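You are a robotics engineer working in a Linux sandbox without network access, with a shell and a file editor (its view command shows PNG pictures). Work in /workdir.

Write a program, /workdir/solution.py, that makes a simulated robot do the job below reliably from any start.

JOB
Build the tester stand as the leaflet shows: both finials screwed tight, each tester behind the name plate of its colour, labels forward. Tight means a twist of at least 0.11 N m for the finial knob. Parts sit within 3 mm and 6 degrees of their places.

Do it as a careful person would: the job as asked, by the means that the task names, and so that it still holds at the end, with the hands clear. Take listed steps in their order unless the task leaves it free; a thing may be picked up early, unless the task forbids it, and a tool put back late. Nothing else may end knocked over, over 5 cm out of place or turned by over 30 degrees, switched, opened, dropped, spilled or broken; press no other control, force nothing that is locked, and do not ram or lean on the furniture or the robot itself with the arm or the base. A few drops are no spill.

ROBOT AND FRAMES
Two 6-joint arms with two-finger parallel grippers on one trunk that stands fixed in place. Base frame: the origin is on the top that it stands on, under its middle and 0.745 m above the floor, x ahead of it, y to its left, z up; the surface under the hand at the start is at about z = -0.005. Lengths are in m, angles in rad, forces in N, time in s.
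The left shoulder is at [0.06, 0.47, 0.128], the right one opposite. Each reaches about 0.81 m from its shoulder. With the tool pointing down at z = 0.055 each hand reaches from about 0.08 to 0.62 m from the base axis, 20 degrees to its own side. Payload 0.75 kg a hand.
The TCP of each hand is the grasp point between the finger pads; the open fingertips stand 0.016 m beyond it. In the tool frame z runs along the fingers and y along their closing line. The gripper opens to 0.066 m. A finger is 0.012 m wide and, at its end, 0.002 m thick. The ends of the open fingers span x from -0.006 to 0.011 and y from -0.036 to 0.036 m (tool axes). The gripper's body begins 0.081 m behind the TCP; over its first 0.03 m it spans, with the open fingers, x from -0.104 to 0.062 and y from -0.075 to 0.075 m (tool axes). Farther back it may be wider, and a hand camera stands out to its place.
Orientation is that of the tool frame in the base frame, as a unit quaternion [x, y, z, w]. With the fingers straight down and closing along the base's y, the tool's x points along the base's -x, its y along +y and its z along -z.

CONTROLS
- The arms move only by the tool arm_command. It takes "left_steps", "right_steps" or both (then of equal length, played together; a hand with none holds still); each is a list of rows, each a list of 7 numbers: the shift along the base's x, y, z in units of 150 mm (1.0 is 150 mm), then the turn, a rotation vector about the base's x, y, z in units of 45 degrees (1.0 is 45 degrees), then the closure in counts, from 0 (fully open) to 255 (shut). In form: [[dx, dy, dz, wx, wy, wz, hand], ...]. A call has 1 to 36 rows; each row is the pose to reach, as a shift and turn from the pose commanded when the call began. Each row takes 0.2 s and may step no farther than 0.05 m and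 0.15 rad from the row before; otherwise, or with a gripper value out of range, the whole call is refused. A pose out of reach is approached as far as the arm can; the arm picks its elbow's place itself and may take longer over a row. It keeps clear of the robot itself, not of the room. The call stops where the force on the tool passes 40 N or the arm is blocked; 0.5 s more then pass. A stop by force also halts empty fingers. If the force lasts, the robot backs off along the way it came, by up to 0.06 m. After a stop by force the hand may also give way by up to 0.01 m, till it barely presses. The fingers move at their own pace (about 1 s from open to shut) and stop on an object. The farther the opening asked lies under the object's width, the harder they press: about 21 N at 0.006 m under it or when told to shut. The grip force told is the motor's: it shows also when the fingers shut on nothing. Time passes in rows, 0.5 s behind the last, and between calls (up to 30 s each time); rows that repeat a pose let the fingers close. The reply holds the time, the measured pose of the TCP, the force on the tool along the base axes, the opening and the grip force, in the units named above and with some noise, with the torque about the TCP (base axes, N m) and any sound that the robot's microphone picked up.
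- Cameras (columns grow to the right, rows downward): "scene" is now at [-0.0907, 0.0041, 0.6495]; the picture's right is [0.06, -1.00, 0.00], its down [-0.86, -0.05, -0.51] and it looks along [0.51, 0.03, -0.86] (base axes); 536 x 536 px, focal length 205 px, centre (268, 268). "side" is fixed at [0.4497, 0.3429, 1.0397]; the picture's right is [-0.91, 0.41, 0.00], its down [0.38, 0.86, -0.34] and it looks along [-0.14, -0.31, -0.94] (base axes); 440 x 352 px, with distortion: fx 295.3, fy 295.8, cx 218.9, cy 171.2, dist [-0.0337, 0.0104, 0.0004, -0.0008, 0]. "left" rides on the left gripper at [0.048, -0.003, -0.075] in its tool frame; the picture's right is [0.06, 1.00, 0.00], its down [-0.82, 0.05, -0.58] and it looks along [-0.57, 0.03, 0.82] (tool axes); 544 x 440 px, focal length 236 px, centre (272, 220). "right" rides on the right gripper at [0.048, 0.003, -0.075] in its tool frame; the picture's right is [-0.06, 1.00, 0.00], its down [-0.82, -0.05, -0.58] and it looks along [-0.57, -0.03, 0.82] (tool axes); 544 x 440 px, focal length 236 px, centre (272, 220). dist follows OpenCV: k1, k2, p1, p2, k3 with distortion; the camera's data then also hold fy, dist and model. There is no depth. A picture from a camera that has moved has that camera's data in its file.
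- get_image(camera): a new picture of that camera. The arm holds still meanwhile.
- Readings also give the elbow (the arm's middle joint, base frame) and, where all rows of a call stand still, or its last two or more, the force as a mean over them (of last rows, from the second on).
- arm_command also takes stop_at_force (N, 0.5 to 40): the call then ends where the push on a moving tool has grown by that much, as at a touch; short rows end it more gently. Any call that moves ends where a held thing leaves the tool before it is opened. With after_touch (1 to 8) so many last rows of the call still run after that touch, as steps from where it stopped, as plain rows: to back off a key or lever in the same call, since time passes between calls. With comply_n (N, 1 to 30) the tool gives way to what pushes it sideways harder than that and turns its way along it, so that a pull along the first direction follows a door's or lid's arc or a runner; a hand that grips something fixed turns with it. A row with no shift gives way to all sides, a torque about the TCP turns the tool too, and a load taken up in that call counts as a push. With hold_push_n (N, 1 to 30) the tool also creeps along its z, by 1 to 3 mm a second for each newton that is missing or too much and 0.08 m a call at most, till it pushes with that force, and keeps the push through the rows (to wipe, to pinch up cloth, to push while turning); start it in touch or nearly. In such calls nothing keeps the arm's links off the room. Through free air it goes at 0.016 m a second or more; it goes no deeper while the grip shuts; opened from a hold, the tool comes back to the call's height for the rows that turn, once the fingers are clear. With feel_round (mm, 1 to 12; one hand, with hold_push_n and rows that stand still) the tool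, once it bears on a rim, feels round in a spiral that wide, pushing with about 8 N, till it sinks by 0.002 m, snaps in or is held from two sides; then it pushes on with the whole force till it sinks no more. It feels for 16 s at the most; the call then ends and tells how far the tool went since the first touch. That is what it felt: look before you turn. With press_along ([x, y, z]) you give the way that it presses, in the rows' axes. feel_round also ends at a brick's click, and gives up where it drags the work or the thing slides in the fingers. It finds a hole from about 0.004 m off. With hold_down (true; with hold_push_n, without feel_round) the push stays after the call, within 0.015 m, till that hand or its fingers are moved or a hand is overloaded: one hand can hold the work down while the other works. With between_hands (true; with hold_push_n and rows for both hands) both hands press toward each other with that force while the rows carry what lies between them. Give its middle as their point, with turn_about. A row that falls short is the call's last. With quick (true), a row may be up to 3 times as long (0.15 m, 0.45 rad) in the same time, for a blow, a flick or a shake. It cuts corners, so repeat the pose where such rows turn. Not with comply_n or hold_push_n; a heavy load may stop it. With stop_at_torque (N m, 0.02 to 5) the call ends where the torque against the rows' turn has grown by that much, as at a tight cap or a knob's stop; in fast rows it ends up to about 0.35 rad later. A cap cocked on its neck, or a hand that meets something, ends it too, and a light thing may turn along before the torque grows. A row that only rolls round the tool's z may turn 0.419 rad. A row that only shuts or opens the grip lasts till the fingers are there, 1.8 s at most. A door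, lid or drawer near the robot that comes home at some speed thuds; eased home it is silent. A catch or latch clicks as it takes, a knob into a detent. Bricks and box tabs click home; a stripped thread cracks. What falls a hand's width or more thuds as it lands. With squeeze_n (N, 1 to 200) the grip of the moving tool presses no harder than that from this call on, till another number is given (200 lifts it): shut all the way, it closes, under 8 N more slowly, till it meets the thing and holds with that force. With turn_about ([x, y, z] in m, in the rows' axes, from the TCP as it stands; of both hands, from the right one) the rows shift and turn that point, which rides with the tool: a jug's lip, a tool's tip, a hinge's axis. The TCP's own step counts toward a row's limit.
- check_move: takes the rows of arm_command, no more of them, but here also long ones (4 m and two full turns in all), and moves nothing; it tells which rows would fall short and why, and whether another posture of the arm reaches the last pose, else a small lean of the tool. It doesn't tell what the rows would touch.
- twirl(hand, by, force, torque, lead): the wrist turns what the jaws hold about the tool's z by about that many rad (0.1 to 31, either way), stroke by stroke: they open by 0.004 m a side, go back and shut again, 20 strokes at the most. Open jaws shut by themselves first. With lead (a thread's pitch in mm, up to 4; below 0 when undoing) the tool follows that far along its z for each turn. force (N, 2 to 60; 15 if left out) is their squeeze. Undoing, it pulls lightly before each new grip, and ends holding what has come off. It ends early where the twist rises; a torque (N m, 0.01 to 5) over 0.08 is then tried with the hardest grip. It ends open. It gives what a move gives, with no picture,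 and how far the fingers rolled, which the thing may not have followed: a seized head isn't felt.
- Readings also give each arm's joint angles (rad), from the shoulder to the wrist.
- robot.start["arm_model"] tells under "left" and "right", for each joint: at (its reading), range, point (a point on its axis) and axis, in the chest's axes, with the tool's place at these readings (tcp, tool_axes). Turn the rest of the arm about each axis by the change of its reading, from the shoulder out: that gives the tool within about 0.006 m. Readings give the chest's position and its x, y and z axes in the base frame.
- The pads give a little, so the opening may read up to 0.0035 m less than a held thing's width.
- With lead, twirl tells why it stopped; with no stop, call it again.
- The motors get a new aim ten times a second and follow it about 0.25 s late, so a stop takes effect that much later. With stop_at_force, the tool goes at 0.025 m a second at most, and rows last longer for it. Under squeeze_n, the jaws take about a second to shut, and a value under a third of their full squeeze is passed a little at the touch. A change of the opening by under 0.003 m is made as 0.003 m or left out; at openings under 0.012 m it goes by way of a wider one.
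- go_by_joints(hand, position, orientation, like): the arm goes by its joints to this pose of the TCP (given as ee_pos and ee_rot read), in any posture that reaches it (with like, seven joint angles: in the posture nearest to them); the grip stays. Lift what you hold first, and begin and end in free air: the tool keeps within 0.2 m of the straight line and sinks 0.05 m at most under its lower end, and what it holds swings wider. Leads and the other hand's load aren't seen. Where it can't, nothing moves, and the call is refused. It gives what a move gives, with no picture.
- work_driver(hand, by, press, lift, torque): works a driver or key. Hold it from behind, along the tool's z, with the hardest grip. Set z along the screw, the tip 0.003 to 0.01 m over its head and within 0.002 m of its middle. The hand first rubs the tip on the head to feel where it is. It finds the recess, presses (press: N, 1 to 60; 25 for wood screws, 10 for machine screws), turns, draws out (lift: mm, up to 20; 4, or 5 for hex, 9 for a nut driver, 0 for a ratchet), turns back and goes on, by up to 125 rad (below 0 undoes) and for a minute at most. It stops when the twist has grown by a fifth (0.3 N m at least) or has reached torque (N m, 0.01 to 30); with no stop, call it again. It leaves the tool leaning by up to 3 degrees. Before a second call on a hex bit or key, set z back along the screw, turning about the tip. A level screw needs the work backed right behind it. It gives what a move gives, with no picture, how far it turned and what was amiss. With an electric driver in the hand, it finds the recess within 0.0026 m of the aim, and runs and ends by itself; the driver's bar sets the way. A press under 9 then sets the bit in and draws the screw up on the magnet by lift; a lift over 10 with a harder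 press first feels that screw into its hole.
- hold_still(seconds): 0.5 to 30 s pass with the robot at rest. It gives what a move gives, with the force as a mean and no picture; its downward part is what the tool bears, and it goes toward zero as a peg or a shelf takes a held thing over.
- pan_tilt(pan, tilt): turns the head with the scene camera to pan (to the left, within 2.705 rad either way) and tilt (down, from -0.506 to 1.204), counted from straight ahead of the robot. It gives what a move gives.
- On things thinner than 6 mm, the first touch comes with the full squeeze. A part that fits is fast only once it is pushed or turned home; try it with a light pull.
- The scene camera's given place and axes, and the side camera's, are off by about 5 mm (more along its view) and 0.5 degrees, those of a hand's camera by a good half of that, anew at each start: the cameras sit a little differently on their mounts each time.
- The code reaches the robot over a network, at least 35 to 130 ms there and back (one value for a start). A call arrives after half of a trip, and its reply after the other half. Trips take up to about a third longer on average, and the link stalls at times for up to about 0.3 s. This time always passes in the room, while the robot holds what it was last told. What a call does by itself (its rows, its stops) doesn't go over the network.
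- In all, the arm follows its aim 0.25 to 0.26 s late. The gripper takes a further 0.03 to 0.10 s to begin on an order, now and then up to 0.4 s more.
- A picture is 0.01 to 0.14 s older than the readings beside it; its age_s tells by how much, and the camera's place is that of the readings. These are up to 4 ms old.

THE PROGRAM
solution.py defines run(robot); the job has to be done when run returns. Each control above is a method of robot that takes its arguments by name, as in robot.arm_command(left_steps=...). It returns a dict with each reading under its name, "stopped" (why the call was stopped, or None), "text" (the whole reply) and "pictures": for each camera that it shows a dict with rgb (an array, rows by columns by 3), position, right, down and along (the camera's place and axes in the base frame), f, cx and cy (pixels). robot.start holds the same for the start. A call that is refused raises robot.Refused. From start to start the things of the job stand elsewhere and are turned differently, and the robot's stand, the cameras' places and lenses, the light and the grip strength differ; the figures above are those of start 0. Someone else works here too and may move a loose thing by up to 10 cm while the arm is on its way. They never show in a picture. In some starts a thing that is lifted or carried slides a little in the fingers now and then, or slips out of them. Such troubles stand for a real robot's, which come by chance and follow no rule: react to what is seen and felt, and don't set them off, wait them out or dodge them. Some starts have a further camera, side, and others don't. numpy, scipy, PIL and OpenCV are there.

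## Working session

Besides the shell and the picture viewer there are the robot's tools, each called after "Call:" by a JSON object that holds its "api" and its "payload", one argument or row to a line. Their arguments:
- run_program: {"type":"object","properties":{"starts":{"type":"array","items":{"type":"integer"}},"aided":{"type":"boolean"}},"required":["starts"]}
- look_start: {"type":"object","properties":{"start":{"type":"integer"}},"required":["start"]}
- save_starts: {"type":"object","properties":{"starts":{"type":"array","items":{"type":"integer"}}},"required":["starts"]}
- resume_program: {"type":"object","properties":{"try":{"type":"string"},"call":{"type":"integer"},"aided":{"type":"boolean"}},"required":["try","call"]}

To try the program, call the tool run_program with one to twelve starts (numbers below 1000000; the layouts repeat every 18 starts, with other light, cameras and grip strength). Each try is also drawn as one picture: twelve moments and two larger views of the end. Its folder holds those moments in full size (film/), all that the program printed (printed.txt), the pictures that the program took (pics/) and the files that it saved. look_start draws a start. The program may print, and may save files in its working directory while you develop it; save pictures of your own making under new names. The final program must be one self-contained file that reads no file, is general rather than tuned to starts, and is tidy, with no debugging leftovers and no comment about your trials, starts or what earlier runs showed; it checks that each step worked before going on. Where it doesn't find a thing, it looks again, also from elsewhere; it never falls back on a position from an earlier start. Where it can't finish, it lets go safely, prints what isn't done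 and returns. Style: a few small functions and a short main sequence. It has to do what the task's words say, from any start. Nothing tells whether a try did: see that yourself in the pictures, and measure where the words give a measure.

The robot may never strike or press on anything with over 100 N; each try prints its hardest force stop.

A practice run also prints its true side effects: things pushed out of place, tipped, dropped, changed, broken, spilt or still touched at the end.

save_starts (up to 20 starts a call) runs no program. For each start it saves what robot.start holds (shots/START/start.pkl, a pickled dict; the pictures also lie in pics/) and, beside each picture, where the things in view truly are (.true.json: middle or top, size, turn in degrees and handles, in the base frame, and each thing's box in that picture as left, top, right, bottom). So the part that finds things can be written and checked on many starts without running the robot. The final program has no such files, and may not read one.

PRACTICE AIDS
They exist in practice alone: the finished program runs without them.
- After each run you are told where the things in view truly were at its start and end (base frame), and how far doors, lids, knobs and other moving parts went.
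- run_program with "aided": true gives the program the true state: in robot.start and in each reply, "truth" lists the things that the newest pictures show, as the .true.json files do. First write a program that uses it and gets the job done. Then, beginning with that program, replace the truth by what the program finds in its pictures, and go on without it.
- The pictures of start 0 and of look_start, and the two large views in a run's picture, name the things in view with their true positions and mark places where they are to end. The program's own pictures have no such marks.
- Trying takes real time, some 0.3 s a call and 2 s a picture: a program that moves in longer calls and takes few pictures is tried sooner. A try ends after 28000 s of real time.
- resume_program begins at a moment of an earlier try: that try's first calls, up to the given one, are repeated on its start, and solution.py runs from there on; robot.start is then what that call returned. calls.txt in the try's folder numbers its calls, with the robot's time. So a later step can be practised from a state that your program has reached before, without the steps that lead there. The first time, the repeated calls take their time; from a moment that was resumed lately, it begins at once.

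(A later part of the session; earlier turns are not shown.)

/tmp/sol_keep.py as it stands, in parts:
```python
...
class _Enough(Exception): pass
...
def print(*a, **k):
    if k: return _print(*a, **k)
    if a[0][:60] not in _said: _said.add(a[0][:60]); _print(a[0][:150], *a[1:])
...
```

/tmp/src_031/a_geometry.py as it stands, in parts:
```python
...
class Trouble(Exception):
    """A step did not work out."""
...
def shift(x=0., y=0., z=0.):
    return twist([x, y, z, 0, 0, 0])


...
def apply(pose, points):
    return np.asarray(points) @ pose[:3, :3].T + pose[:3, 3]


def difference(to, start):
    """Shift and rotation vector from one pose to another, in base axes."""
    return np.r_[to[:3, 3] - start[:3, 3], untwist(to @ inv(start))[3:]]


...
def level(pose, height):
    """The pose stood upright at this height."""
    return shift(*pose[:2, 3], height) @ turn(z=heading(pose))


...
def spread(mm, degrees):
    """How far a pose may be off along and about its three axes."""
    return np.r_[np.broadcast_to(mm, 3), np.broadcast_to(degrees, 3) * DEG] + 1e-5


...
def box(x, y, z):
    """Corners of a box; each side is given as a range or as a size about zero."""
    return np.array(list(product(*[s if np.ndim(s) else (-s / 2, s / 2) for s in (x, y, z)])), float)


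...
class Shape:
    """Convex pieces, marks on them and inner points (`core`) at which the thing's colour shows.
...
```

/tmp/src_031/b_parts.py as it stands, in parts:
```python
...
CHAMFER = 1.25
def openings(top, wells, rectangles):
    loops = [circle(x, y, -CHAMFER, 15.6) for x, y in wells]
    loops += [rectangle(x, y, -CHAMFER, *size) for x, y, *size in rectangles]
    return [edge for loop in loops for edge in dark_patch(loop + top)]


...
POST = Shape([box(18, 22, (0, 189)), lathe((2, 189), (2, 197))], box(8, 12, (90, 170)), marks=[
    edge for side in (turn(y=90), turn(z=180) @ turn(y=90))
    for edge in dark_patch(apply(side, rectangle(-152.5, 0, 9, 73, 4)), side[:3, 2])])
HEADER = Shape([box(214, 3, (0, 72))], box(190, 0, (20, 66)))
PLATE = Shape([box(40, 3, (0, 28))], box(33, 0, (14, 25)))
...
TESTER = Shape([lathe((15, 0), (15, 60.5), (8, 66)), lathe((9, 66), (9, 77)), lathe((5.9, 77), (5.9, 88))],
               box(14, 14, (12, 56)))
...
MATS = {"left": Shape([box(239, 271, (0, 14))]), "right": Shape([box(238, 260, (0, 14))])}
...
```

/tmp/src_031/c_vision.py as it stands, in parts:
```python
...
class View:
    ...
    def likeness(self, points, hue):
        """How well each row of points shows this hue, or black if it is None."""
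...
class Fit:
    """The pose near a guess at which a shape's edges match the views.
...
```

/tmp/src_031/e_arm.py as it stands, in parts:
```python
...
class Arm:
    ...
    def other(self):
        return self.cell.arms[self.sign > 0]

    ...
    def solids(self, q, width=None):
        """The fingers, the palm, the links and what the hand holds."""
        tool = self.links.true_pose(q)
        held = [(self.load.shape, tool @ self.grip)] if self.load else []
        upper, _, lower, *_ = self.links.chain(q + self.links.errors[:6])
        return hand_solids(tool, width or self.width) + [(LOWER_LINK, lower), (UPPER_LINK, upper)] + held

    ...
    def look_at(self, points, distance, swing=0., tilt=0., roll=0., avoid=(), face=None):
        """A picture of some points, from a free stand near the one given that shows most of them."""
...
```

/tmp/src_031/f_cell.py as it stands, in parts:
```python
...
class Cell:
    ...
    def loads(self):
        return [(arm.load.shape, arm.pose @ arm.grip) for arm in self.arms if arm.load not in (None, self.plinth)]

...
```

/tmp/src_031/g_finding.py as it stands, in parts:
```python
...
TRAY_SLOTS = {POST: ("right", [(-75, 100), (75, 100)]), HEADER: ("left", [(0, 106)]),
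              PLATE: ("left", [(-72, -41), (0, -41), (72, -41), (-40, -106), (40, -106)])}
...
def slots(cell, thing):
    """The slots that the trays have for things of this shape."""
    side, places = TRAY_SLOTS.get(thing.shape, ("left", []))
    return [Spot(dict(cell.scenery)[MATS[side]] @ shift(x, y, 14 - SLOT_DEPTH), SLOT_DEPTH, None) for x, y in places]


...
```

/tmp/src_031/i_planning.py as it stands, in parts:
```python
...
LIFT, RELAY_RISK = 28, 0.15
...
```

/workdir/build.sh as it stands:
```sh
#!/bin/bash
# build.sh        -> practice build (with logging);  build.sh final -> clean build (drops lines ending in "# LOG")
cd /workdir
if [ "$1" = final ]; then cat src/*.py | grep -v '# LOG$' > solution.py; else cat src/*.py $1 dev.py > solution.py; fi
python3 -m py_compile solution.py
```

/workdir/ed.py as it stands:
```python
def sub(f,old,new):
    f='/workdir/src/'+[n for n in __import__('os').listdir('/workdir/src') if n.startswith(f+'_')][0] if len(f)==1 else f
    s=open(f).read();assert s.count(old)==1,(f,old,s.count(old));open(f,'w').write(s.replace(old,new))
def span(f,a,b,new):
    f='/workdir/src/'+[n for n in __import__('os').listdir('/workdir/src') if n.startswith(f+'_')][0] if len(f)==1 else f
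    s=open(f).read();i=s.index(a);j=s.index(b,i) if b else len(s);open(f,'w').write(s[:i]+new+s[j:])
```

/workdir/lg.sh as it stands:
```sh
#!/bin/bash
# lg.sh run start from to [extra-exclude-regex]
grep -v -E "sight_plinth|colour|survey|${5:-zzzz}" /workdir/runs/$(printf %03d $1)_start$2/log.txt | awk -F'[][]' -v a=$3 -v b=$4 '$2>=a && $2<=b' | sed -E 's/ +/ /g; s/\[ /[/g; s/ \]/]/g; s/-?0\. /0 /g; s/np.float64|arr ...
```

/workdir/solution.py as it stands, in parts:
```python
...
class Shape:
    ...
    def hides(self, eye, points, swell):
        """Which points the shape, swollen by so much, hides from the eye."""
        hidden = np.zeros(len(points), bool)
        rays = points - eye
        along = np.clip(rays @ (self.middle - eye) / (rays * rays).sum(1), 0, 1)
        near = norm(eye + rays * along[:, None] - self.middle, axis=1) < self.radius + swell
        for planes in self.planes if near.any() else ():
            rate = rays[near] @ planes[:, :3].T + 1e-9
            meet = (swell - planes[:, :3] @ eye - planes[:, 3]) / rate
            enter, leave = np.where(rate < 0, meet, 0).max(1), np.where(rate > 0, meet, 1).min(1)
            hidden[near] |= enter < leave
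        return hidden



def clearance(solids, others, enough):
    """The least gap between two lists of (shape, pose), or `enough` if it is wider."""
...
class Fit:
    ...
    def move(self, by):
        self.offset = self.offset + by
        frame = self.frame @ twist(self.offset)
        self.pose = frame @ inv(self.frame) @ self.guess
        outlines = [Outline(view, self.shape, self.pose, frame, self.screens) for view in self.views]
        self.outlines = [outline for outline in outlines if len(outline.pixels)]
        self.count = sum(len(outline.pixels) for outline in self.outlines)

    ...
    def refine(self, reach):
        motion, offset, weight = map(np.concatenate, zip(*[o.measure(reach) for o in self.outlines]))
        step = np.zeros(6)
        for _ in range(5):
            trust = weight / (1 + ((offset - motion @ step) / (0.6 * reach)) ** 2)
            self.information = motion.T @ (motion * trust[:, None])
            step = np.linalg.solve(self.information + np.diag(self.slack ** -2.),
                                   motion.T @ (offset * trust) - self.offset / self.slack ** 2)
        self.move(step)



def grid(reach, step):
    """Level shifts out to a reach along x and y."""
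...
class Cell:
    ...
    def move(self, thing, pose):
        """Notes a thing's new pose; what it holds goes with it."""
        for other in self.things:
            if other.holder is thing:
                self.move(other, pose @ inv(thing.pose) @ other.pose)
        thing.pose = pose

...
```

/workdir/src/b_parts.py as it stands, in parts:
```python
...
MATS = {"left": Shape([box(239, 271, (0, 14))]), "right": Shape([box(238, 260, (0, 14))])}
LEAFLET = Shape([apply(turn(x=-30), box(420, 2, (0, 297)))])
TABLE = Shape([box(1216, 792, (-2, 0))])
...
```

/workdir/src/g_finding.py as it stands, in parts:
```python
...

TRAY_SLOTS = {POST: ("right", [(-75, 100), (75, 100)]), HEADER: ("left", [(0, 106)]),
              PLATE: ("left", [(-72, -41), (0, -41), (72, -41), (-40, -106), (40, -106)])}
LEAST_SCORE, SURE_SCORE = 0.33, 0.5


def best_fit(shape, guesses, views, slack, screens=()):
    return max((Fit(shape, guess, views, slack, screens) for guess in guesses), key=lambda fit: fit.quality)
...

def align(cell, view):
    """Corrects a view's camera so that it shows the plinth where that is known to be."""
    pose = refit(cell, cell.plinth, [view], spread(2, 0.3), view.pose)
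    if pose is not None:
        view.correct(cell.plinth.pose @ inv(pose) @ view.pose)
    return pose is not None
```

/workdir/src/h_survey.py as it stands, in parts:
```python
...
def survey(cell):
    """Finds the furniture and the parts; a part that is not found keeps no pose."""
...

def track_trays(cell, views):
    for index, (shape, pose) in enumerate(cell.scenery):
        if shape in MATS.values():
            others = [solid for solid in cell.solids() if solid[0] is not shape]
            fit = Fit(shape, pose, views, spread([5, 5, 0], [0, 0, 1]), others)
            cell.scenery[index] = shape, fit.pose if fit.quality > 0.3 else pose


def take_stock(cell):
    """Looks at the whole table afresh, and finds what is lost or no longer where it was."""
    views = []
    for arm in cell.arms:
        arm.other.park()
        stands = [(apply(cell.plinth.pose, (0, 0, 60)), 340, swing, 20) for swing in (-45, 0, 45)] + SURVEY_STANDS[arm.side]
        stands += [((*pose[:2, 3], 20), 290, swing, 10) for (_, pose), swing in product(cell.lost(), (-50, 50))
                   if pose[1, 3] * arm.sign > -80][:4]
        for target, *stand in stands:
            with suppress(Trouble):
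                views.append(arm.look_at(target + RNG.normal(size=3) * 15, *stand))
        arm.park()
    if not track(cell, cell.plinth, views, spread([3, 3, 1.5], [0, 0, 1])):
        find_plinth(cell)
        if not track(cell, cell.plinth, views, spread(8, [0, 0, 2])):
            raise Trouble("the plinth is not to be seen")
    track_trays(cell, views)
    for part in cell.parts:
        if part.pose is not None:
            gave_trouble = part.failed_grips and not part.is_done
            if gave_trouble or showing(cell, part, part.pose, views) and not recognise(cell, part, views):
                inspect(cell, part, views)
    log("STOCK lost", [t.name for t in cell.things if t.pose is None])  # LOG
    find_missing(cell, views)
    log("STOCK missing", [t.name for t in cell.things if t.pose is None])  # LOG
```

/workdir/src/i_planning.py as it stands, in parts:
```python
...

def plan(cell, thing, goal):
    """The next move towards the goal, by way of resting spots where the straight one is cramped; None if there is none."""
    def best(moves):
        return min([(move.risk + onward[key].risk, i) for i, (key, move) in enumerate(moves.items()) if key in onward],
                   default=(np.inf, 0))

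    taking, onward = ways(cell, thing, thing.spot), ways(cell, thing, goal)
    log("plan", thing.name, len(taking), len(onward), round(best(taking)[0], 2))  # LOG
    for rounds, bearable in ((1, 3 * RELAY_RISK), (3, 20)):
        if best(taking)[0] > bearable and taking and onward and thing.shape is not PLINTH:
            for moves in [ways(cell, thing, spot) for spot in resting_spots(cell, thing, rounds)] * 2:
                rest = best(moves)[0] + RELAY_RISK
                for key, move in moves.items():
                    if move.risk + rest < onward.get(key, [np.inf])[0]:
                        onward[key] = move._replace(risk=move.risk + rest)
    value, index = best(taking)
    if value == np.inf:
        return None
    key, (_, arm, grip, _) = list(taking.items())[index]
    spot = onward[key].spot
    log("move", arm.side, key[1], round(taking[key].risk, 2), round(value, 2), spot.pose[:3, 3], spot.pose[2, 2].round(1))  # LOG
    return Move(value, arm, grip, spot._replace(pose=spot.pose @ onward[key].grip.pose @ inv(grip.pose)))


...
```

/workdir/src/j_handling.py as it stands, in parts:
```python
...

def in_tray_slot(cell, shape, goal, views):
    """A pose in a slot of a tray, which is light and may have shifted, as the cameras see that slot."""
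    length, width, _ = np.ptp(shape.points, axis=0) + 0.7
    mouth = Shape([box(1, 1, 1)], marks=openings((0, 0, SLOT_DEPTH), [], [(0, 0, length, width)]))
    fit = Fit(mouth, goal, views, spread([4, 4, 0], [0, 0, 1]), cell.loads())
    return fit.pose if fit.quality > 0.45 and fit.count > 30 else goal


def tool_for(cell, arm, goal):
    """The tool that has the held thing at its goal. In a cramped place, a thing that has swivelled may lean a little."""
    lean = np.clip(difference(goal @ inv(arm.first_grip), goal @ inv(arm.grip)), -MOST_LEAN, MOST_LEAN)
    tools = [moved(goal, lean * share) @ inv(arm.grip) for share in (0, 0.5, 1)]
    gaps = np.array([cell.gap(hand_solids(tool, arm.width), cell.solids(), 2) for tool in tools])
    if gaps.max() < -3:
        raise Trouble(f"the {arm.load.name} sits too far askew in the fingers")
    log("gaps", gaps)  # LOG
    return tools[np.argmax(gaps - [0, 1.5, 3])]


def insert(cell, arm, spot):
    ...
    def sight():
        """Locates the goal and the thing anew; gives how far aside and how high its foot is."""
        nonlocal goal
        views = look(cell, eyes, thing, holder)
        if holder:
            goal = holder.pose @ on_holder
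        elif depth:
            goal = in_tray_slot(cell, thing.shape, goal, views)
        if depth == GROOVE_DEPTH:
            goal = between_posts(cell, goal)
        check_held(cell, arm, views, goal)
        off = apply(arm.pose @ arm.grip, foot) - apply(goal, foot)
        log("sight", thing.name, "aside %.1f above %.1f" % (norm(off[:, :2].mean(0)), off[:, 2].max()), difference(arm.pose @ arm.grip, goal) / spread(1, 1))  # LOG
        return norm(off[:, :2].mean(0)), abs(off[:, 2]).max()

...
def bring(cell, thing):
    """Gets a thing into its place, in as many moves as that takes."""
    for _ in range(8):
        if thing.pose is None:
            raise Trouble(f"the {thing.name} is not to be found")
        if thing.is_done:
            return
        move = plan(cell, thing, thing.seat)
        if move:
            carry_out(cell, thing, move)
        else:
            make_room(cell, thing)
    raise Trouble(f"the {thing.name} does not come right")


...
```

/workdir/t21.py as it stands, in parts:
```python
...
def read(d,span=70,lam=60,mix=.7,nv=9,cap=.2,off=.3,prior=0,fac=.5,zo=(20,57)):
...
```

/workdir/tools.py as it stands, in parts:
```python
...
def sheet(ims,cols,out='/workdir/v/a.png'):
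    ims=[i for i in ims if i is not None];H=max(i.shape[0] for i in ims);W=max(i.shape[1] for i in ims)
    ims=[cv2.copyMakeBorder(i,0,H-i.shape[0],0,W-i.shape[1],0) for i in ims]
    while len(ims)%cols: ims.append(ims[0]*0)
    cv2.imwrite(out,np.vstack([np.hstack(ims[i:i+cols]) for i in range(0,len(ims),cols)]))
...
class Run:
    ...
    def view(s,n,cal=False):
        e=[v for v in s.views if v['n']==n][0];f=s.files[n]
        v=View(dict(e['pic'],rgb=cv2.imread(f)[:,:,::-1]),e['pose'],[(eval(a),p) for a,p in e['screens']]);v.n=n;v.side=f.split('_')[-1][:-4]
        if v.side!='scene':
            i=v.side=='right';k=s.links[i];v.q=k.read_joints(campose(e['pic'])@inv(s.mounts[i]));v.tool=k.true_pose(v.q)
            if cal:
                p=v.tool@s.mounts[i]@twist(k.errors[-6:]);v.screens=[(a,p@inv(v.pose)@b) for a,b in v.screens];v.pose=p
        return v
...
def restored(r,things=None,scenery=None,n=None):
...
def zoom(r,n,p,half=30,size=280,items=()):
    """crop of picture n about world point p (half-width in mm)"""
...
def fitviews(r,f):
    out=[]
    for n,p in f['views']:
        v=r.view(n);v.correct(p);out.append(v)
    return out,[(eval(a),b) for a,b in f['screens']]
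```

View /workdir/v/a.png

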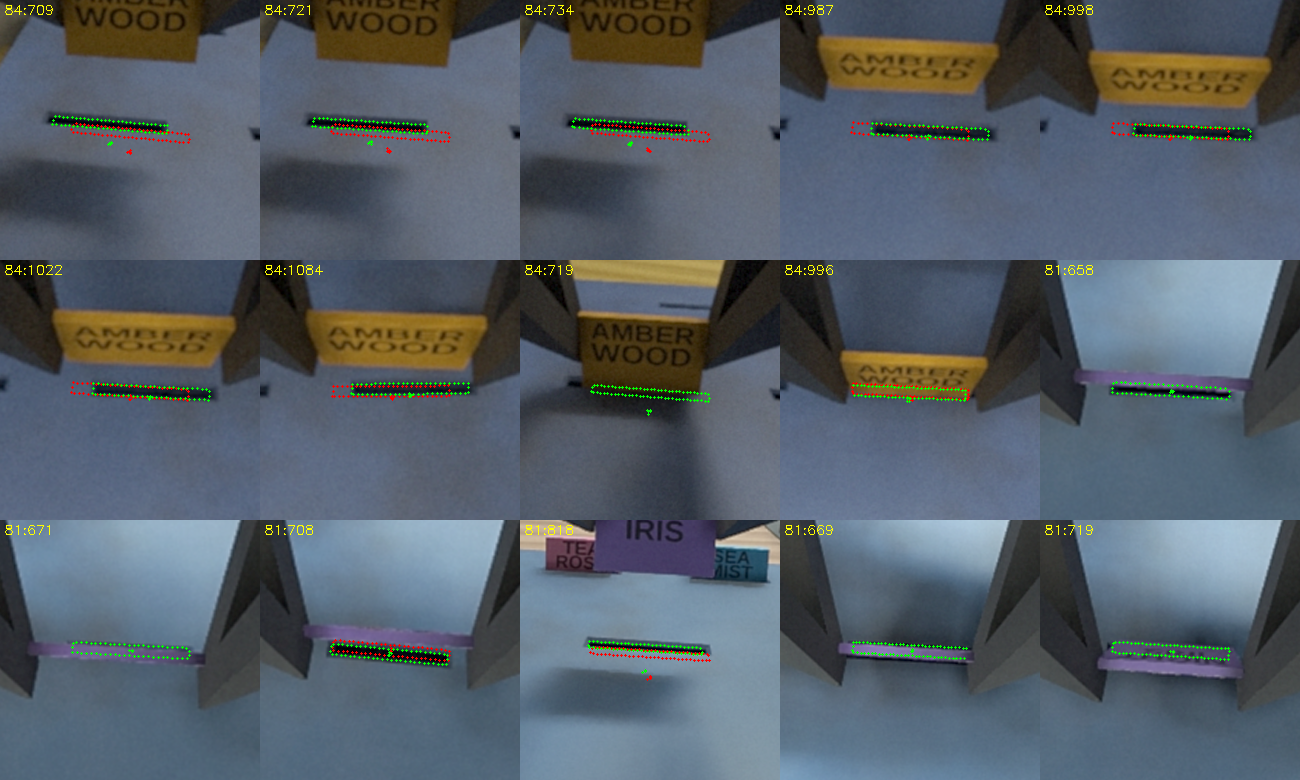

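```bash
cd /workdir && cat > /tmp/e2.py <<'E'
from ed import *
span('j','def in_tray_slot(','def tool_for(','''def in_tray_slot(cell, thing, goal, views):
    """A goal in a tray's slot, shifted to where the views show that slot."""
    track_trays(cell, views)
    return shift(*min(((slot.pose - goal)[:3, 3] for slot in slots(cell, thing)), key=norm)) @ goal


''')
sub('j','in_tray_slot(cell, thing.shape, goal, views)','in_tray_slot(cell, thing, goal, views)')
span('h','def track_trays(','def take_stock(','')
sub('g','''def align(cell, view):''','''def track_trays(cell, views):
    """Corrects the poses of the trays, which are light and shift as parts are drawn out of them."""
    for index, (shape, pose) in enumerate(cell.scenery):
        if shape in SLOTTED:
            others = [solid for solid in cell.solids() + cell.loads() if solid[0] is not shape]
            fit = Fit(SLOTTED[shape], level(pose, cell.table), views, spread([4, 4, 1.5], [0, 0, 1]), others)
            if fit.quality > 0.42 and fit.count > 100:
                cell.scenery[index] = shape, fit.pose


def align(cell, view):''')
span('g','TRAY_SLOTS =','LEAST_SCORE, SURE','')
sub('b','''LEAFLET = ''','''TRAY_SLOTS = {POST: ("right", [(-75, 100), (75, 100)]), HEADER: ("left", [(0, 106)]),
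              PLATE: ("left", [(-72, -41), (0, -41), (72, -41), (-40, -106), (40, -106)])}
SLOTTED = {mat: Shape([mat.points], sunk=CHAMFER, marks=openings((0, 0, 14), [], [
    (*place, *np.ptp(shape.points, axis=0)[:2] + 0.7)
    for shape, (tray, places) in TRAY_SLOTS.items() for place in places if tray == side])) for side, mat in MATS.items()}
LEAFLET = ''')
E
PYTHONPATH=/workdir:$PYTHONPATH python3 /tmp/e2.py; cat ed.py; cat > t72.py <<'E'
# tray slot fits on logged hover views
from tools import *
ims=[]
for run,k,ns in eval(sys.argv[1]) if len(sys.argv)>1 else [(31,84,[709,721,734,987,998,1022,1084,719,996]),(31,81,[658,671,708,818,669,719])]:
    r=Run(run,k)
    for n in ns:
        c=restored(r,n=n);st=[s for s in r.states if s[0]<=n][-1]
        for t,(p,s,h,ti) in zip(c.things,st[2]): t.pose,t.sunk,t.holder,t.is_tight=p,s,(None if h is None else c.things[h]),ti
        c.table=r.survey[0][0][2][2,3]
        F=[f for f in r.fits if f['n']==n and f['who']=='<genexpr>'][0];V,_=fitviews(r,F);a=c.arms[V[0].side=='right']
        t=[t for t in c.things if t.name==st[1]][0];a.load=t;a.grip=inv(a.pose)@F['pose']
        g=min((s.pose for s in slots(c,t)),key=lambda p:norm((p-F['pose'])[:2,3]))
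        q=[];fi=Fit.__init__
        def f(s,*x,**y): fi(s,*x,**y);q.append(s)
        Fit.__init__=f;p=in_tray_slot(c,t,g,V);Fit.__init__=fi
        print(k,n,['q %.2f n %d'%(x.quality,x.count) for x in q],difference(p,g)[:3],difference(q[1].pose,q[1].guess)[:3])
        ims.append(zoom(r,F['views'][0][0],apply(g,(0,0,10)),90,260,[(q[0].shape,q[0].guess),(q[0].shape,q[0].pose)]))
sheet(ims,5)
E
python3 t72.py
```

```text
def sub(f,old,new):
    f='/workdir/src/'+[n for n in __import__('os').listdir('/workdir/src') if n.startswith(f+'_')][0] if len(f)==1 else f
    s=open(f).read();assert s.count(old)==1,(f,old,s.count(old));open(f,'w').write(s.replace(old,new))
def span(f,a,b,new):
    f='/workdir/src/'+[n for n in __import__('os').listdir('/workdir/src') if n.startswith(f+'_')][0] if len(f)==1 else f
    s=open(f).read();i=s.index(a);j=s.index(b,i) if b else len(s);open(f,'w').write(s[:i]+new+s[j:])
84 709 ['q 0.85 n 142', 'q 0.00 n 0'] [ 0.96 -8.94  1.97] [0. 0. 0.]
84 721 ['q 0.83 n 132', 'q 0.00 n 0'] [ 1.31 -8.85  2.15] [0. 0. 0.]
84 734 ['q 0.84 n 130', 'q 0.00 n 0'] [ 1.52 -8.8   1.91] [0. 0. 0.]
84 987 ['q 0.81 n 284', 'q 0.00 n 0'] [ 2.1  -7.79  1.11] [0. 0. 0.]
84 998 ['q 0.81 n 287', 'q 0.00 n 0'] [ 1.9  -7.72  1.04] [0. 0. 0.]
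84 1022 ['q 0.81 n 287', 'q 0.00 n 0'] [ 2.02 -7.87  1.15] [0. 0. 0.]
84 1084 ['q 0.78 n 267', 'q 0.00 n 0'] [ 2.49 -7.89  1.16] [0. 0. 0.]
84 719 ['q 0.75 n 92', 'q 0.00 n 0'] [0. 0. 0.] [0. 0. 0.]
84 996 ['q 0.79 n 219', 'q 0.00 n 0'] [ 2.3  -7.83  1.14] [0. 0. 0.]
81 658 ['q 0.81 n 114', 'q 0.00 n 0'] [0.32 0.66 0.47] [-0. -0.  0.]
81 671 ['q 0.80 n 106', 'q 0.00 n 0'] [1.61 0.17 0.82] [-0. -0.  0.]
81 708 ['q 0.80 n 146', 'q 0.00 n 0'] [2.04 0.16 0.42] [-0. -0.  0.]
81 818 ['q 0.74 n 91', 'q 0.00 n 0'] [0. 0. 0.] [-0. -0.  0.]
81 669 ['q 0.81 n 114', 'q 0.00 n 0'] [2.16 0.12 0.36] [-0. -0.  0.]
81 719 ['q 0.66 n 108', 'q 0.00 n 0'] [ 2.22 -0.05  0.33] [-0. -0.  0.]
```

View /workdir/v/a.png

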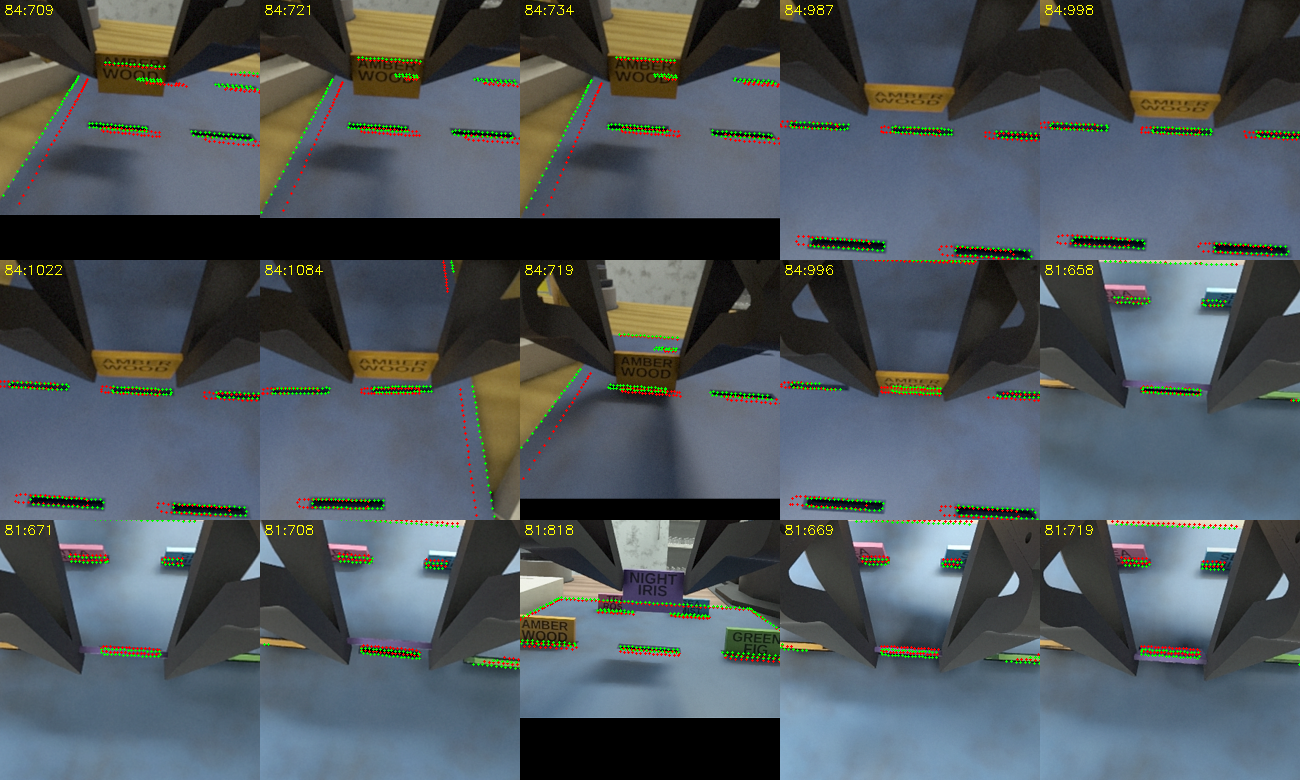

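```bash
cd /workdir && cat > /tmp/e3.py <<'E'
from ed import *
sub('g','fit.quality > 0.42 and fit.count > 100','fit.quality > 0.5 and fit.count > 60')
sub('g','which are light and shift as parts are drawn out of them.','which lie loose and may have shifted.')
sub('a','''        return hidden



def clearance''','''        return hidden


def clearance''')
sub('c','''        self.move(step)



def grid''','''        self.move(step)


def grid''')
for f in('c_vision','d_kinematics'):
    p=f'/workdir/src/{f}.py';s=open(p).read();open(p,'w').write('\n\n'+s.lstrip('\n'))
E
PYTHONPATH=/workdir:$PYTHONPATH python3 /tmp/e3.py; ./build.sh final; python3 - <<'E'
import ast,re,collections
s=open('/workdir/solution.py').read();t=ast.parse(s)
w=collections.Counter(re.findall(r'[A-Za-z_]\w*',s))
for n in ast.walk(t):
    if isinstance(n,(ast.FunctionDef,ast.ClassDef)) and w[n.name]<2: print('unused def',n.name)
    if isinstance(n,ast.Name) and isinstance(n.ctx,ast.Store) and w[n.id]<2: print('unused name',n.id)
    if isinstance(n,ast.Attribute) and isinstance(n.ctx,ast.Store) and w[n.attr]<2: print('unused attr',n.attr)
    if isinstance(n,ast.FunctionDef):
        st={x.id for x in ast.walk(n) if isinstance(x,ast.Name) and isinstance(x.ctx,ast.Store)}|{a.arg for a in n.args.args};ld={x.id for x in ast.walk(n) if isinstance(x,ast.Name) and isinstance(x.ctx,ast.Load)}
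        if st-ld-{'_','self'}: print(n.name,st-ld)
        if n.end_lineno-n.lineno>30: print('long',n.name,n.end_lineno-n.lineno)
L=s.split('\n');print(len(L),[(i+1,len(l)) for i,l in enumerate(L) if len(l)>125]);print('log' ,re.findall(r'.*\blog\(.*',s), '\n\n\n\n' in s)
E
./build.sh && OMP_NUM_THREADS=1 python3 smoke.py 18 1 | uniq -c | tail -3
```

```text
long read_label 32
inspect {'views'}
long insert 45
unused def run
1755 [(207, 130), (210, 127), (390, 126), (1001, 133), (1218, 127), (1462, 126)]
log ['        self.tone = np.log(self.rgb + 40)'] False
      1 The stand is built.
      1 [823] END cpu 117 wall 120 sim 1449 pics 188
      1 
```

```bash
cd /workdir && ./build.sh final && for n in 207 210 390 1001 1218 1462; do sed -n ${n}p solution.py; done; ./build.sh && python3 resume.py 31 84 683; grep -n "^68[2-5]" runs/031_start84/calls.txt | cut -c1-100
```

```text
UNEXPLORED = Shape([box((120, 620), (-400, 400), (0, 200)), box((300, 620), (-560, 0), (0, 200)), box((530, 800), 900, (0, 280))])
FINGER = Shape([np.array([(7.7, 0, 16), (7.7, 2, 16), (-3.5, 0, 12), (-3.5, 2, 12), (13, 0, -10), (-10, 0, -12), (-22, 5, -58),
            colour = np.prod([0.2 + view.likeness(apply(pose, shape.core) + shifts[seen, None], hue) for hue in hues], axis=0)
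CALIBRATION_STANDS = [(340, 0, 10, 0), (340, 50, 15, 0), (350, -50, 20, 30), (360, 0, 25, -80), (330, 0, 10, 110), (380, 20, 35, 10)]
    return np.exp((grip.cost + 25 * abs(tool[2, 1]) + 2 * crowded + 8 * failures - room - at_ease) / 6) if room > 4 else np.inf
        arm.other.look_at([*points, *np.minimum(points, [np.inf, np.inf, 80])], 280 + goal[2, 3] / 4, 25 * arm.other.sign, 35,
state at 683 amber plate
682:682 1414.8 s get_image
683:683 1414.9 s get_image
684:684 1419.9 s arm_command
685:685 1425.3 s arm_command
```

Call:
{"api": "resume_program", "payload": {
  "try": "031_start84",
  "call": 683
}}

```text
start 84: the program ran to its end; ended at 2041 s after 317 calls; force stops 0; side effects: none; picture: runs/032_start84/film.png
truly, at the start (base frame, m): display plinth middle [0.284, -0.019, 0.015], turned 20.0 degrees; riser middle [0.321, 0.294, 0.031], turned -78.0 degrees; display post middle [0.436, -0.226, 0.102], turned -86.0 degrees; display post middle [0.447, -0.376, 0.102], turned -86.0 degrees; header card middle [0.392, 0.309, 0.039], turned -78.0 degrees; name plate middle [0.264, 0.208, 0.017], turned -78.0 degrees; tester middle [0.305, -0.352, 0.057], turned -51.0 degrees; name plate middle [0.193, 0.225, 0.017], turned -78.0 degrees; tester middle [0.378, -0.214, 0.057], turned 156.0 degrees; name plate middle [0.233, 0.348, 0.017], turned -78.0 degrees; tester middle [0.372, -0.382, 0.057], turned -76.0 degrees; name plate middle [0.176, 0.303, 0.017], turned -78.0 degrees; tester middle [0.367, -0.307, 0.057], turned -116.0 degrees; name plate middle [0.248, 0.278, 0.017], turned -78.0 degrees; tester middle [0.299, -0.272, 0.057], turned -101.0 degrees; blotter cup middle [0.325, -0.487, 0.014], turned -176.0 degrees
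truly, at the end (base frame, m): display plinth middle [0.228, -0.02, 0.015], turned 63.0 degrees; riser middle [0.206, -0.008, 0.042], turned 63.0 degrees; display post middle [0.115, -0.087, 0.104], turned 62.0 degrees; display post middle [0.217, 0.112, 0.104], turned 62.0 degrees; header card middle [0.166, 0.012, 0.156], turned 63.0 degrees; name plate middle [0.258, -0.119, 0.035], turned 63.0 degrees; tester middle [0.227, -0.103, 0.059], turned 61.0 degrees; name plate middle [0.293, -0.052, 0.035], turned 63.0 degrees; tester middle [0.262, -0.036, 0.059], turned 61.0 degrees; name plate middle [0.327, 0.015, 0.035], turned 63.0 degrees; tester middle [0.295, 0.03, 0.059], turned 61.0 degrees; tester middle [0.169, -0.06, 0.088], turned 63.0 degrees; tester middle [0.229, 0.053, 0.088], turned 61.0 degrees; blotter cup middle [0.199, -0.003, 0.091], turned 89.0 degrees; finial knob middle [0.115, -0.087, 0.205], turned 158.0 degrees; finial knob middle [0.217, 0.112, 0.205], turned 18.0 degrees
The stand is built.
```

```bash
cd /workdir && W=150 ./lg.sh 32 84 0 50 "fit |label|colour|sink" | head -20; cat > /tmp/e4.py <<'E'
from ed import *
sub('b','''box((300, 620), (-560, 0), (0, 200)), box((530, 800)''','''box((300, 620), (-560, 0), (0, 200)),
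                    box((530, 800)''')
span('b','FINGER = ','PALM = ','''FINGER = Shape([np.array([(7.7, 0, 16), (7.7, 2, 16), (-3.5, 0, 12), (-3.5, 2, 12), (13, 0, -10), (-10, 0, -12),
                          (-22, 5, -58), (-24, 24, -54), (22, 8, -67), (27, 31, -52), *box(44, (8, 28), (-81, -80))])])
''')
sub('c','''            colour = np.prod([0.2 + view.likeness(apply(pose, shape.core) + shifts[seen, None], hue) for hue in hues], axis=0)
            score[seen] += colour * outline''','''            colours = [0.2 + view.likeness(apply(pose, shape.core) + shifts[seen, None], hue) for hue in hues]
            score[seen] += np.prod(colours, axis=0) * outline''')
sub('h','''(360, 0, 25, -80), (330, 0, 10, 110)''','''(360, 0, 25, -80),
                      (330, 0, 10, 110)''')
sub('i','''    return np.exp((grip.cost + 25 * abs(tool[2, 1]) + 2 * crowded + 8 * failures - room - at_ease) / 6) if room > 4 else np.inf
''','''    cost = grip.cost + 25 * abs(tool[2, 1]) + 2 * crowded + 8 * failures
    return np.exp((cost - room - at_ease) / 6) if room > 4 else np.inf
''')
sub('j','''        arm.other.look_at([*points, *np.minimum(points, [np.inf, np.inf, 80])], 280 + goal[2, 3] / 4, 25 * arm.other.sign, 35,
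                          avoid=room, face=''','''        arm.other.look_at([*points, *np.minimum(points, [np.inf, np.inf, 80])], 280 + goal[2, 3] / 4,
                          25 * arm.other.sign, 35, avoid=room, face=''')
E
PYTHONPATH=/workdir:$PYTHONPATH python3 /tmp/e4.py; cat > x_back.py <<'E'
_tf = tool_for; _left = [2]
def tool_for(cell, arm, goal):
    if arm.load.shape is PLATE and goal[2, 3] > 12 and _left[0]:
        _left[0] -= 1; raise Trouble("forced put-back")
    if arm.load.shape is TESTER: raise _Enough()
    return _tf(cell, arm, goal)
E
./build.sh && python3 resume.py 31 84 683 x_back.py
```

```text
[0] SURVEY missing [] finials [(([116., -91., 191.]), (1.0)), (([217., 109., 194.]), (1.0))]
[0] plan amber plate 17 17 0.37
[0] move left ((0, 0, 22), 30, 40, 270) 0.07 0.37 [259.62 -120.87 19.62] 1.0
[11] at grip [-0.13 -0.21 1.19 -0.2 -0.34 0.01]
[12] gripped amber plate 38.8 [-0.31 -2. 1.46 -0.58 -0.36 0.35]
[19] sight amber plate aside 2.5 above 30.4 [2.51 -0.2 29.95 0.83 -1.26 0.31]
[19] gaps [2 2 2]
[23] hover [0.23 0.16 12.9 -0.26 0.11 -0.11]
[31] sight amber plate aside 1.4 above 0.7 [-0.74 1.22 0.41 -0.2 1.23 0.27]
[36] plan blue tester 55 24 0.12
[36] move right ((0, 0, 73), 30, 18, 120) 0.06 0.12 [171.49 -63.65 43.59] 1.0
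[47] at grip [0.58 0.28 -1.63 0.47 -0.05 -0.06]
[48] gripped blue tester 17.8 [0.73 1.16 -0.37 0.65 -0.17 0.58]
state at 683 amber plate
```

Call:
{"api": "resume_program", "payload": {
  "try": "031_start84",
  "call": 683
}}

```text
start 84: the program ran to its end; ended at 2025 s after 325 calls; force stops 0; side effects: wj tester marine is still touched; picture: runs/033_start84/film.png
truly, at the start (base frame, m): display plinth middle [0.284, -0.019, 0.015], turned 20.0 degrees; riser middle [0.321, 0.294, 0.031], turned -78.0 degrees; display post middle [0.436, -0.226, 0.102], turned -86.0 degrees; display post middle [0.447, -0.376, 0.102], turned -86.0 degrees; header card middle [0.392, 0.309, 0.039], turned -78.0 degrees; name plate middle [0.264, 0.208, 0.017], turned -78.0 degrees; tester middle [0.305, -0.352, 0.057], turned -51.0 degrees; name plate middle [0.193, 0.225, 0.017], turned -78.0 degrees; tester middle [0.378, -0.214, 0.057], turned 156.0 degrees; name plate middle [0.233, 0.348, 0.017], turned -78.0 degrees; tester middle [0.372, -0.382, 0.057], turned -76.0 degrees; name plate middle [0.176, 0.303, 0.017], turned -78.0 degrees; tester middle [0.367, -0.307, 0.057], turned -116.0 degrees; name plate middle [0.248, 0.278, 0.017], turned -78.0 degrees; tester middle [0.299, -0.272, 0.057], turned -101.0 degrees; blotter cup middle [0.325, -0.487, 0.014], turned -176.0 degrees
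truly, at the end (base frame, m): display plinth middle [0.228, -0.02, 0.015], turned 63.0 degrees; riser middle [0.206, -0.008, 0.042], turned 63.0 degrees; display post middle [0.115, -0.087, 0.104], turned 62.0 degrees; display post middle [0.217, 0.112, 0.104], turned 62.0 degrees; header card middle [0.166, 0.012, 0.156], turned 63.0 degrees; name plate middle [0.258, -0.12, 0.035], turned 63.0 degrees; tester middle [0.305, -0.352, 0.057], turned -51.0 degrees; name plate middle [0.293, -0.052, 0.035], turned 63.0 degrees; tester middle [0.378, -0.214, 0.057], turned 156.0 degrees; name plate middle [0.327, 0.015, 0.035], turned 63.0 degrees; tester middle [0.372, -0.382, 0.057], turned -76.0 degrees; name plate middle [0.195, -0.073, 0.064], turned 63.0 degrees; tester middle [0.172, -0.061, 0.126], turned 61.0 degrees; name plate middle [0.253, 0.041, 0.064], turned 63.0 degrees; tester middle [0.299, -0.272, 0.057], turned -101.0 degrees; blotter cup middle [0.325, -0.487, 0.014], turned -176.0 degrees
Trouble: forced put-back.
CRASH _Enough()
```

```bash
cd /workdir && W=130 ./lg.sh 33 84 0 300 "refit|confirm|label|colour|sink|hover|at grip|right'" | head -60
```

```text
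[0] SURVEY missing [] finials [(([116., -91., 191.]), (1.0)), (([217., 109., 194.]), (1.0))]
[0] plan amber plate 17 17 0.37
[0] move left ((0, 0, 22), 30, 40, 270) 0.07 0.37 [259.62 -120.87 19.62] 1.0
[14] gripped amber plate 38.8 [0.61 -1.54 1.82 -1.15 0.11 0.5]
[21] sight amber plate aside 3.8 above 34.2 [-3.57 -1.2 33.82 0.05 -2.02 0.59]
[21] TROUBLE forced put-back ['bring', 'carry_out', 'transfer', 'insert', 'tool_for']
[26] fit 6 track_trays None q 0.84 n 129 [0.55 -6.13 1.92 0 0 0.35]
[26] fit 7 track_trays None q 0.00 n 0 [0 0 0 0 0 -0.]
[26] sight amber plate aside 6.7 above 41.0 [4.58 4.81 40.87 -0.22 -0.58 0.53]
[26] gaps [2 2 2]
[36] fit 11 track_trays None q 0.69 n 94 [-1.84 -2.23 0.1 0 0 0.17]
[36] fit 12 track_trays None q 0.00 n 0 [0 0 0 0 0 -0.]
[36] sight amber plate aside 3.3 above 1.8 [2.63 1.97 1.74 -0.06 -0.03 0.01]
[73] fit 17 track_trays None q 0.74 n 2314 [2.78 0.94 -0.21 0 0 -0.3]
[73] fit 18 track_trays None q 0.79 n 2123 [-0.04 -0.04 -0.42 0 0 -0.03]
[78] INSPECTED amber plate True
[78] STOCK lost []
[78] STOCK missing []
[78] plan amber plate 16 17 0.59
[78] move left ((0, 0, 22), 30, 40, 270) 0.31 0.59 [258.19 -121.11 19.84] 1.0
[90] gripped amber plate 38.8 [0.68 0.08 1.84 -0.1 0.19 0.6]
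[97] sight amber plate aside 3.2 above 35.7 [-0.99 3.05 35.57 0.01 -0.78 0.44]
[97] TROUBLE forced put-back ['bring', 'carry_out', 'transfer', 'insert', 'tool_for']
[102] fit 43 track_trays None q 0.82 n 129 [-0.92 0.08 1.78 0 0 0.05]
[102] fit 44 track_trays None q 0.00 n 0 [0 0 0 0 0 0.]
[102] sight amber plate aside 1.2 above 37.4 [0.78 0.89 37.31 0.26 -1.29 1.06]
[102] gaps [2 2 2]
[113] fit 48 track_trays None q 0.73 n 78 [-3.21 -2.45 -0.66 0 0 -0.39]
[113] fit 49 track_trays None q 0.00 n 0 [0 0 0 0 0 0.]
[113] sight amber plate aside 4.2 above 2.0 [3.08 2.79 1.9 0.14 0.18 0.24]
[150] fit 54 track_trays None q 0.74 n 2330 [4.22 0.06 0.15 0 0 0.36]
[150] fit 55 track_trays None q 0.81 n 1905 [0.02 -0.1 -0.22 0 0 -0.]
[155] INSPECTED amber plate True
[155] STOCK lost []
[155] STOCK missing []
[155] plan amber plate 16 17 1.5
[155] move left ((0, 0, 22), -15, 40, 90) 0.05 1.34 [248.05 265.48 1.93] 1.0
[164] gripped amber plate 38.8 [-0.38 0.01 -0.41 0.4 0.44 -0.13]
[167] fit 75 track_trays None q 0.81 n 295 [0.58 1.55 0.98 0 0 0.21]
[167] fit 76 track_trays None q 0.00 n 0 [0 0 0 0 0 0.]
[167] sight amber plate aside 0.3 above 38.9 [-0.31 -0.13 38.75 0.72 -2.13 0.57]
[167] gaps [2 2 2]
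[178] fit 80 track_trays None q 0.87 n 168 [0.48 -0.05 1.08 0 0 0.02]
[178] fit 81 track_trays None q 0.00 n 0 [0 0 0 0 0 0.]
[178] sight amber plate aside 1.0 above 0.4 [-0.97 -0.22 0.31 -0.51 1.9 -0.26]
[182] plan amber plate 23 17 1.53
[182] move left ((0, 0, 22), -15, 40, 270) 0.05 1.34 [249.15 266.81 2.86] 1.0
[191] gripped amber plate 38.8 [0.47 -0.46 0.79 -0.08 0.51 0.08]
[194] fit 87 track_trays None q 0.86 n 176 [-0.78 0.48 1.01 0 0 0.18]
[194] fit 88 track_trays None q 0.00 n 0 [0 0 0 0 0 0.]
[194] sight amber plate aside 2.0 above 37.5 [1.85 0.71 37.21 0.57 0.52 -0.45]
[194] gaps [2 2 2]
[207] fit 92 track_trays None q 0.82 n 98 [0.18 -0.07 0.45 0 0 0.02]
[207] fit 93 track_trays None q 0.00 n 0 [0 0 0 0 0 0.]
[207] sight amber plate aside 2.5 above 0.8 [-2.07 -1.48 0.74 0.02 -0.79 0.05]
[211] plan amber plate 24 17 1.56
[211] move left ((0, 0, 22), -15, 40, 90) 0.05 1.34 [248.57 267.08 2.23] 1.0
[219] gripped amber plate 38.8 [0.44 0.29 0.85 0.17 -0.09 0.17]
[222] fit 99 track_trays None q 0.80 n 287 [0.23 -0.4 1.03 0 0 -0.23]
[222] fit 100 track_trays None q 0.00 n 0 [0 0 0 0 0 0.]
```

```bash
cd /workdir && cat > /tmp/e5.py <<'E'
from ed import *
sub('i','def plan(cell, thing, goal):\n    """The next move towards the goal, by way of resting spots where the straight one is cramped; None if there is none."""',
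 'def plan(cell, thing, goal, moves_made=0):\n    """The next move towards the goal, or None. It leads to a resting spot where the straight one is too cramped,\n    which counts for less with each move already made."""')
sub('i','((1, 3 * RELAY_RISK), (3, 20))','((1, 3 * RELAY_RISK * 2 ** moves_made), (3, 20))')
sub('j','''    for _ in range(8):
        if thing.pose is None:''','''    for moves_made in range(8):
        if thing.pose is None:''')
sub('j','move = plan(cell, thing, thing.seat)','move = plan(cell, thing, thing.seat, moves_made)')
E
PYTHONPATH=/workdir:$PYTHONPATH python3 /tmp/e5.py; ./build.sh && OMP_NUM_THREADS=1 python3 smoke.py 18 1 | uniq -c | tail -3
```

```text
      1 The stand is built.
      1 [823] END cpu 109 wall 109 sim 1449 pics 188
      1 
```

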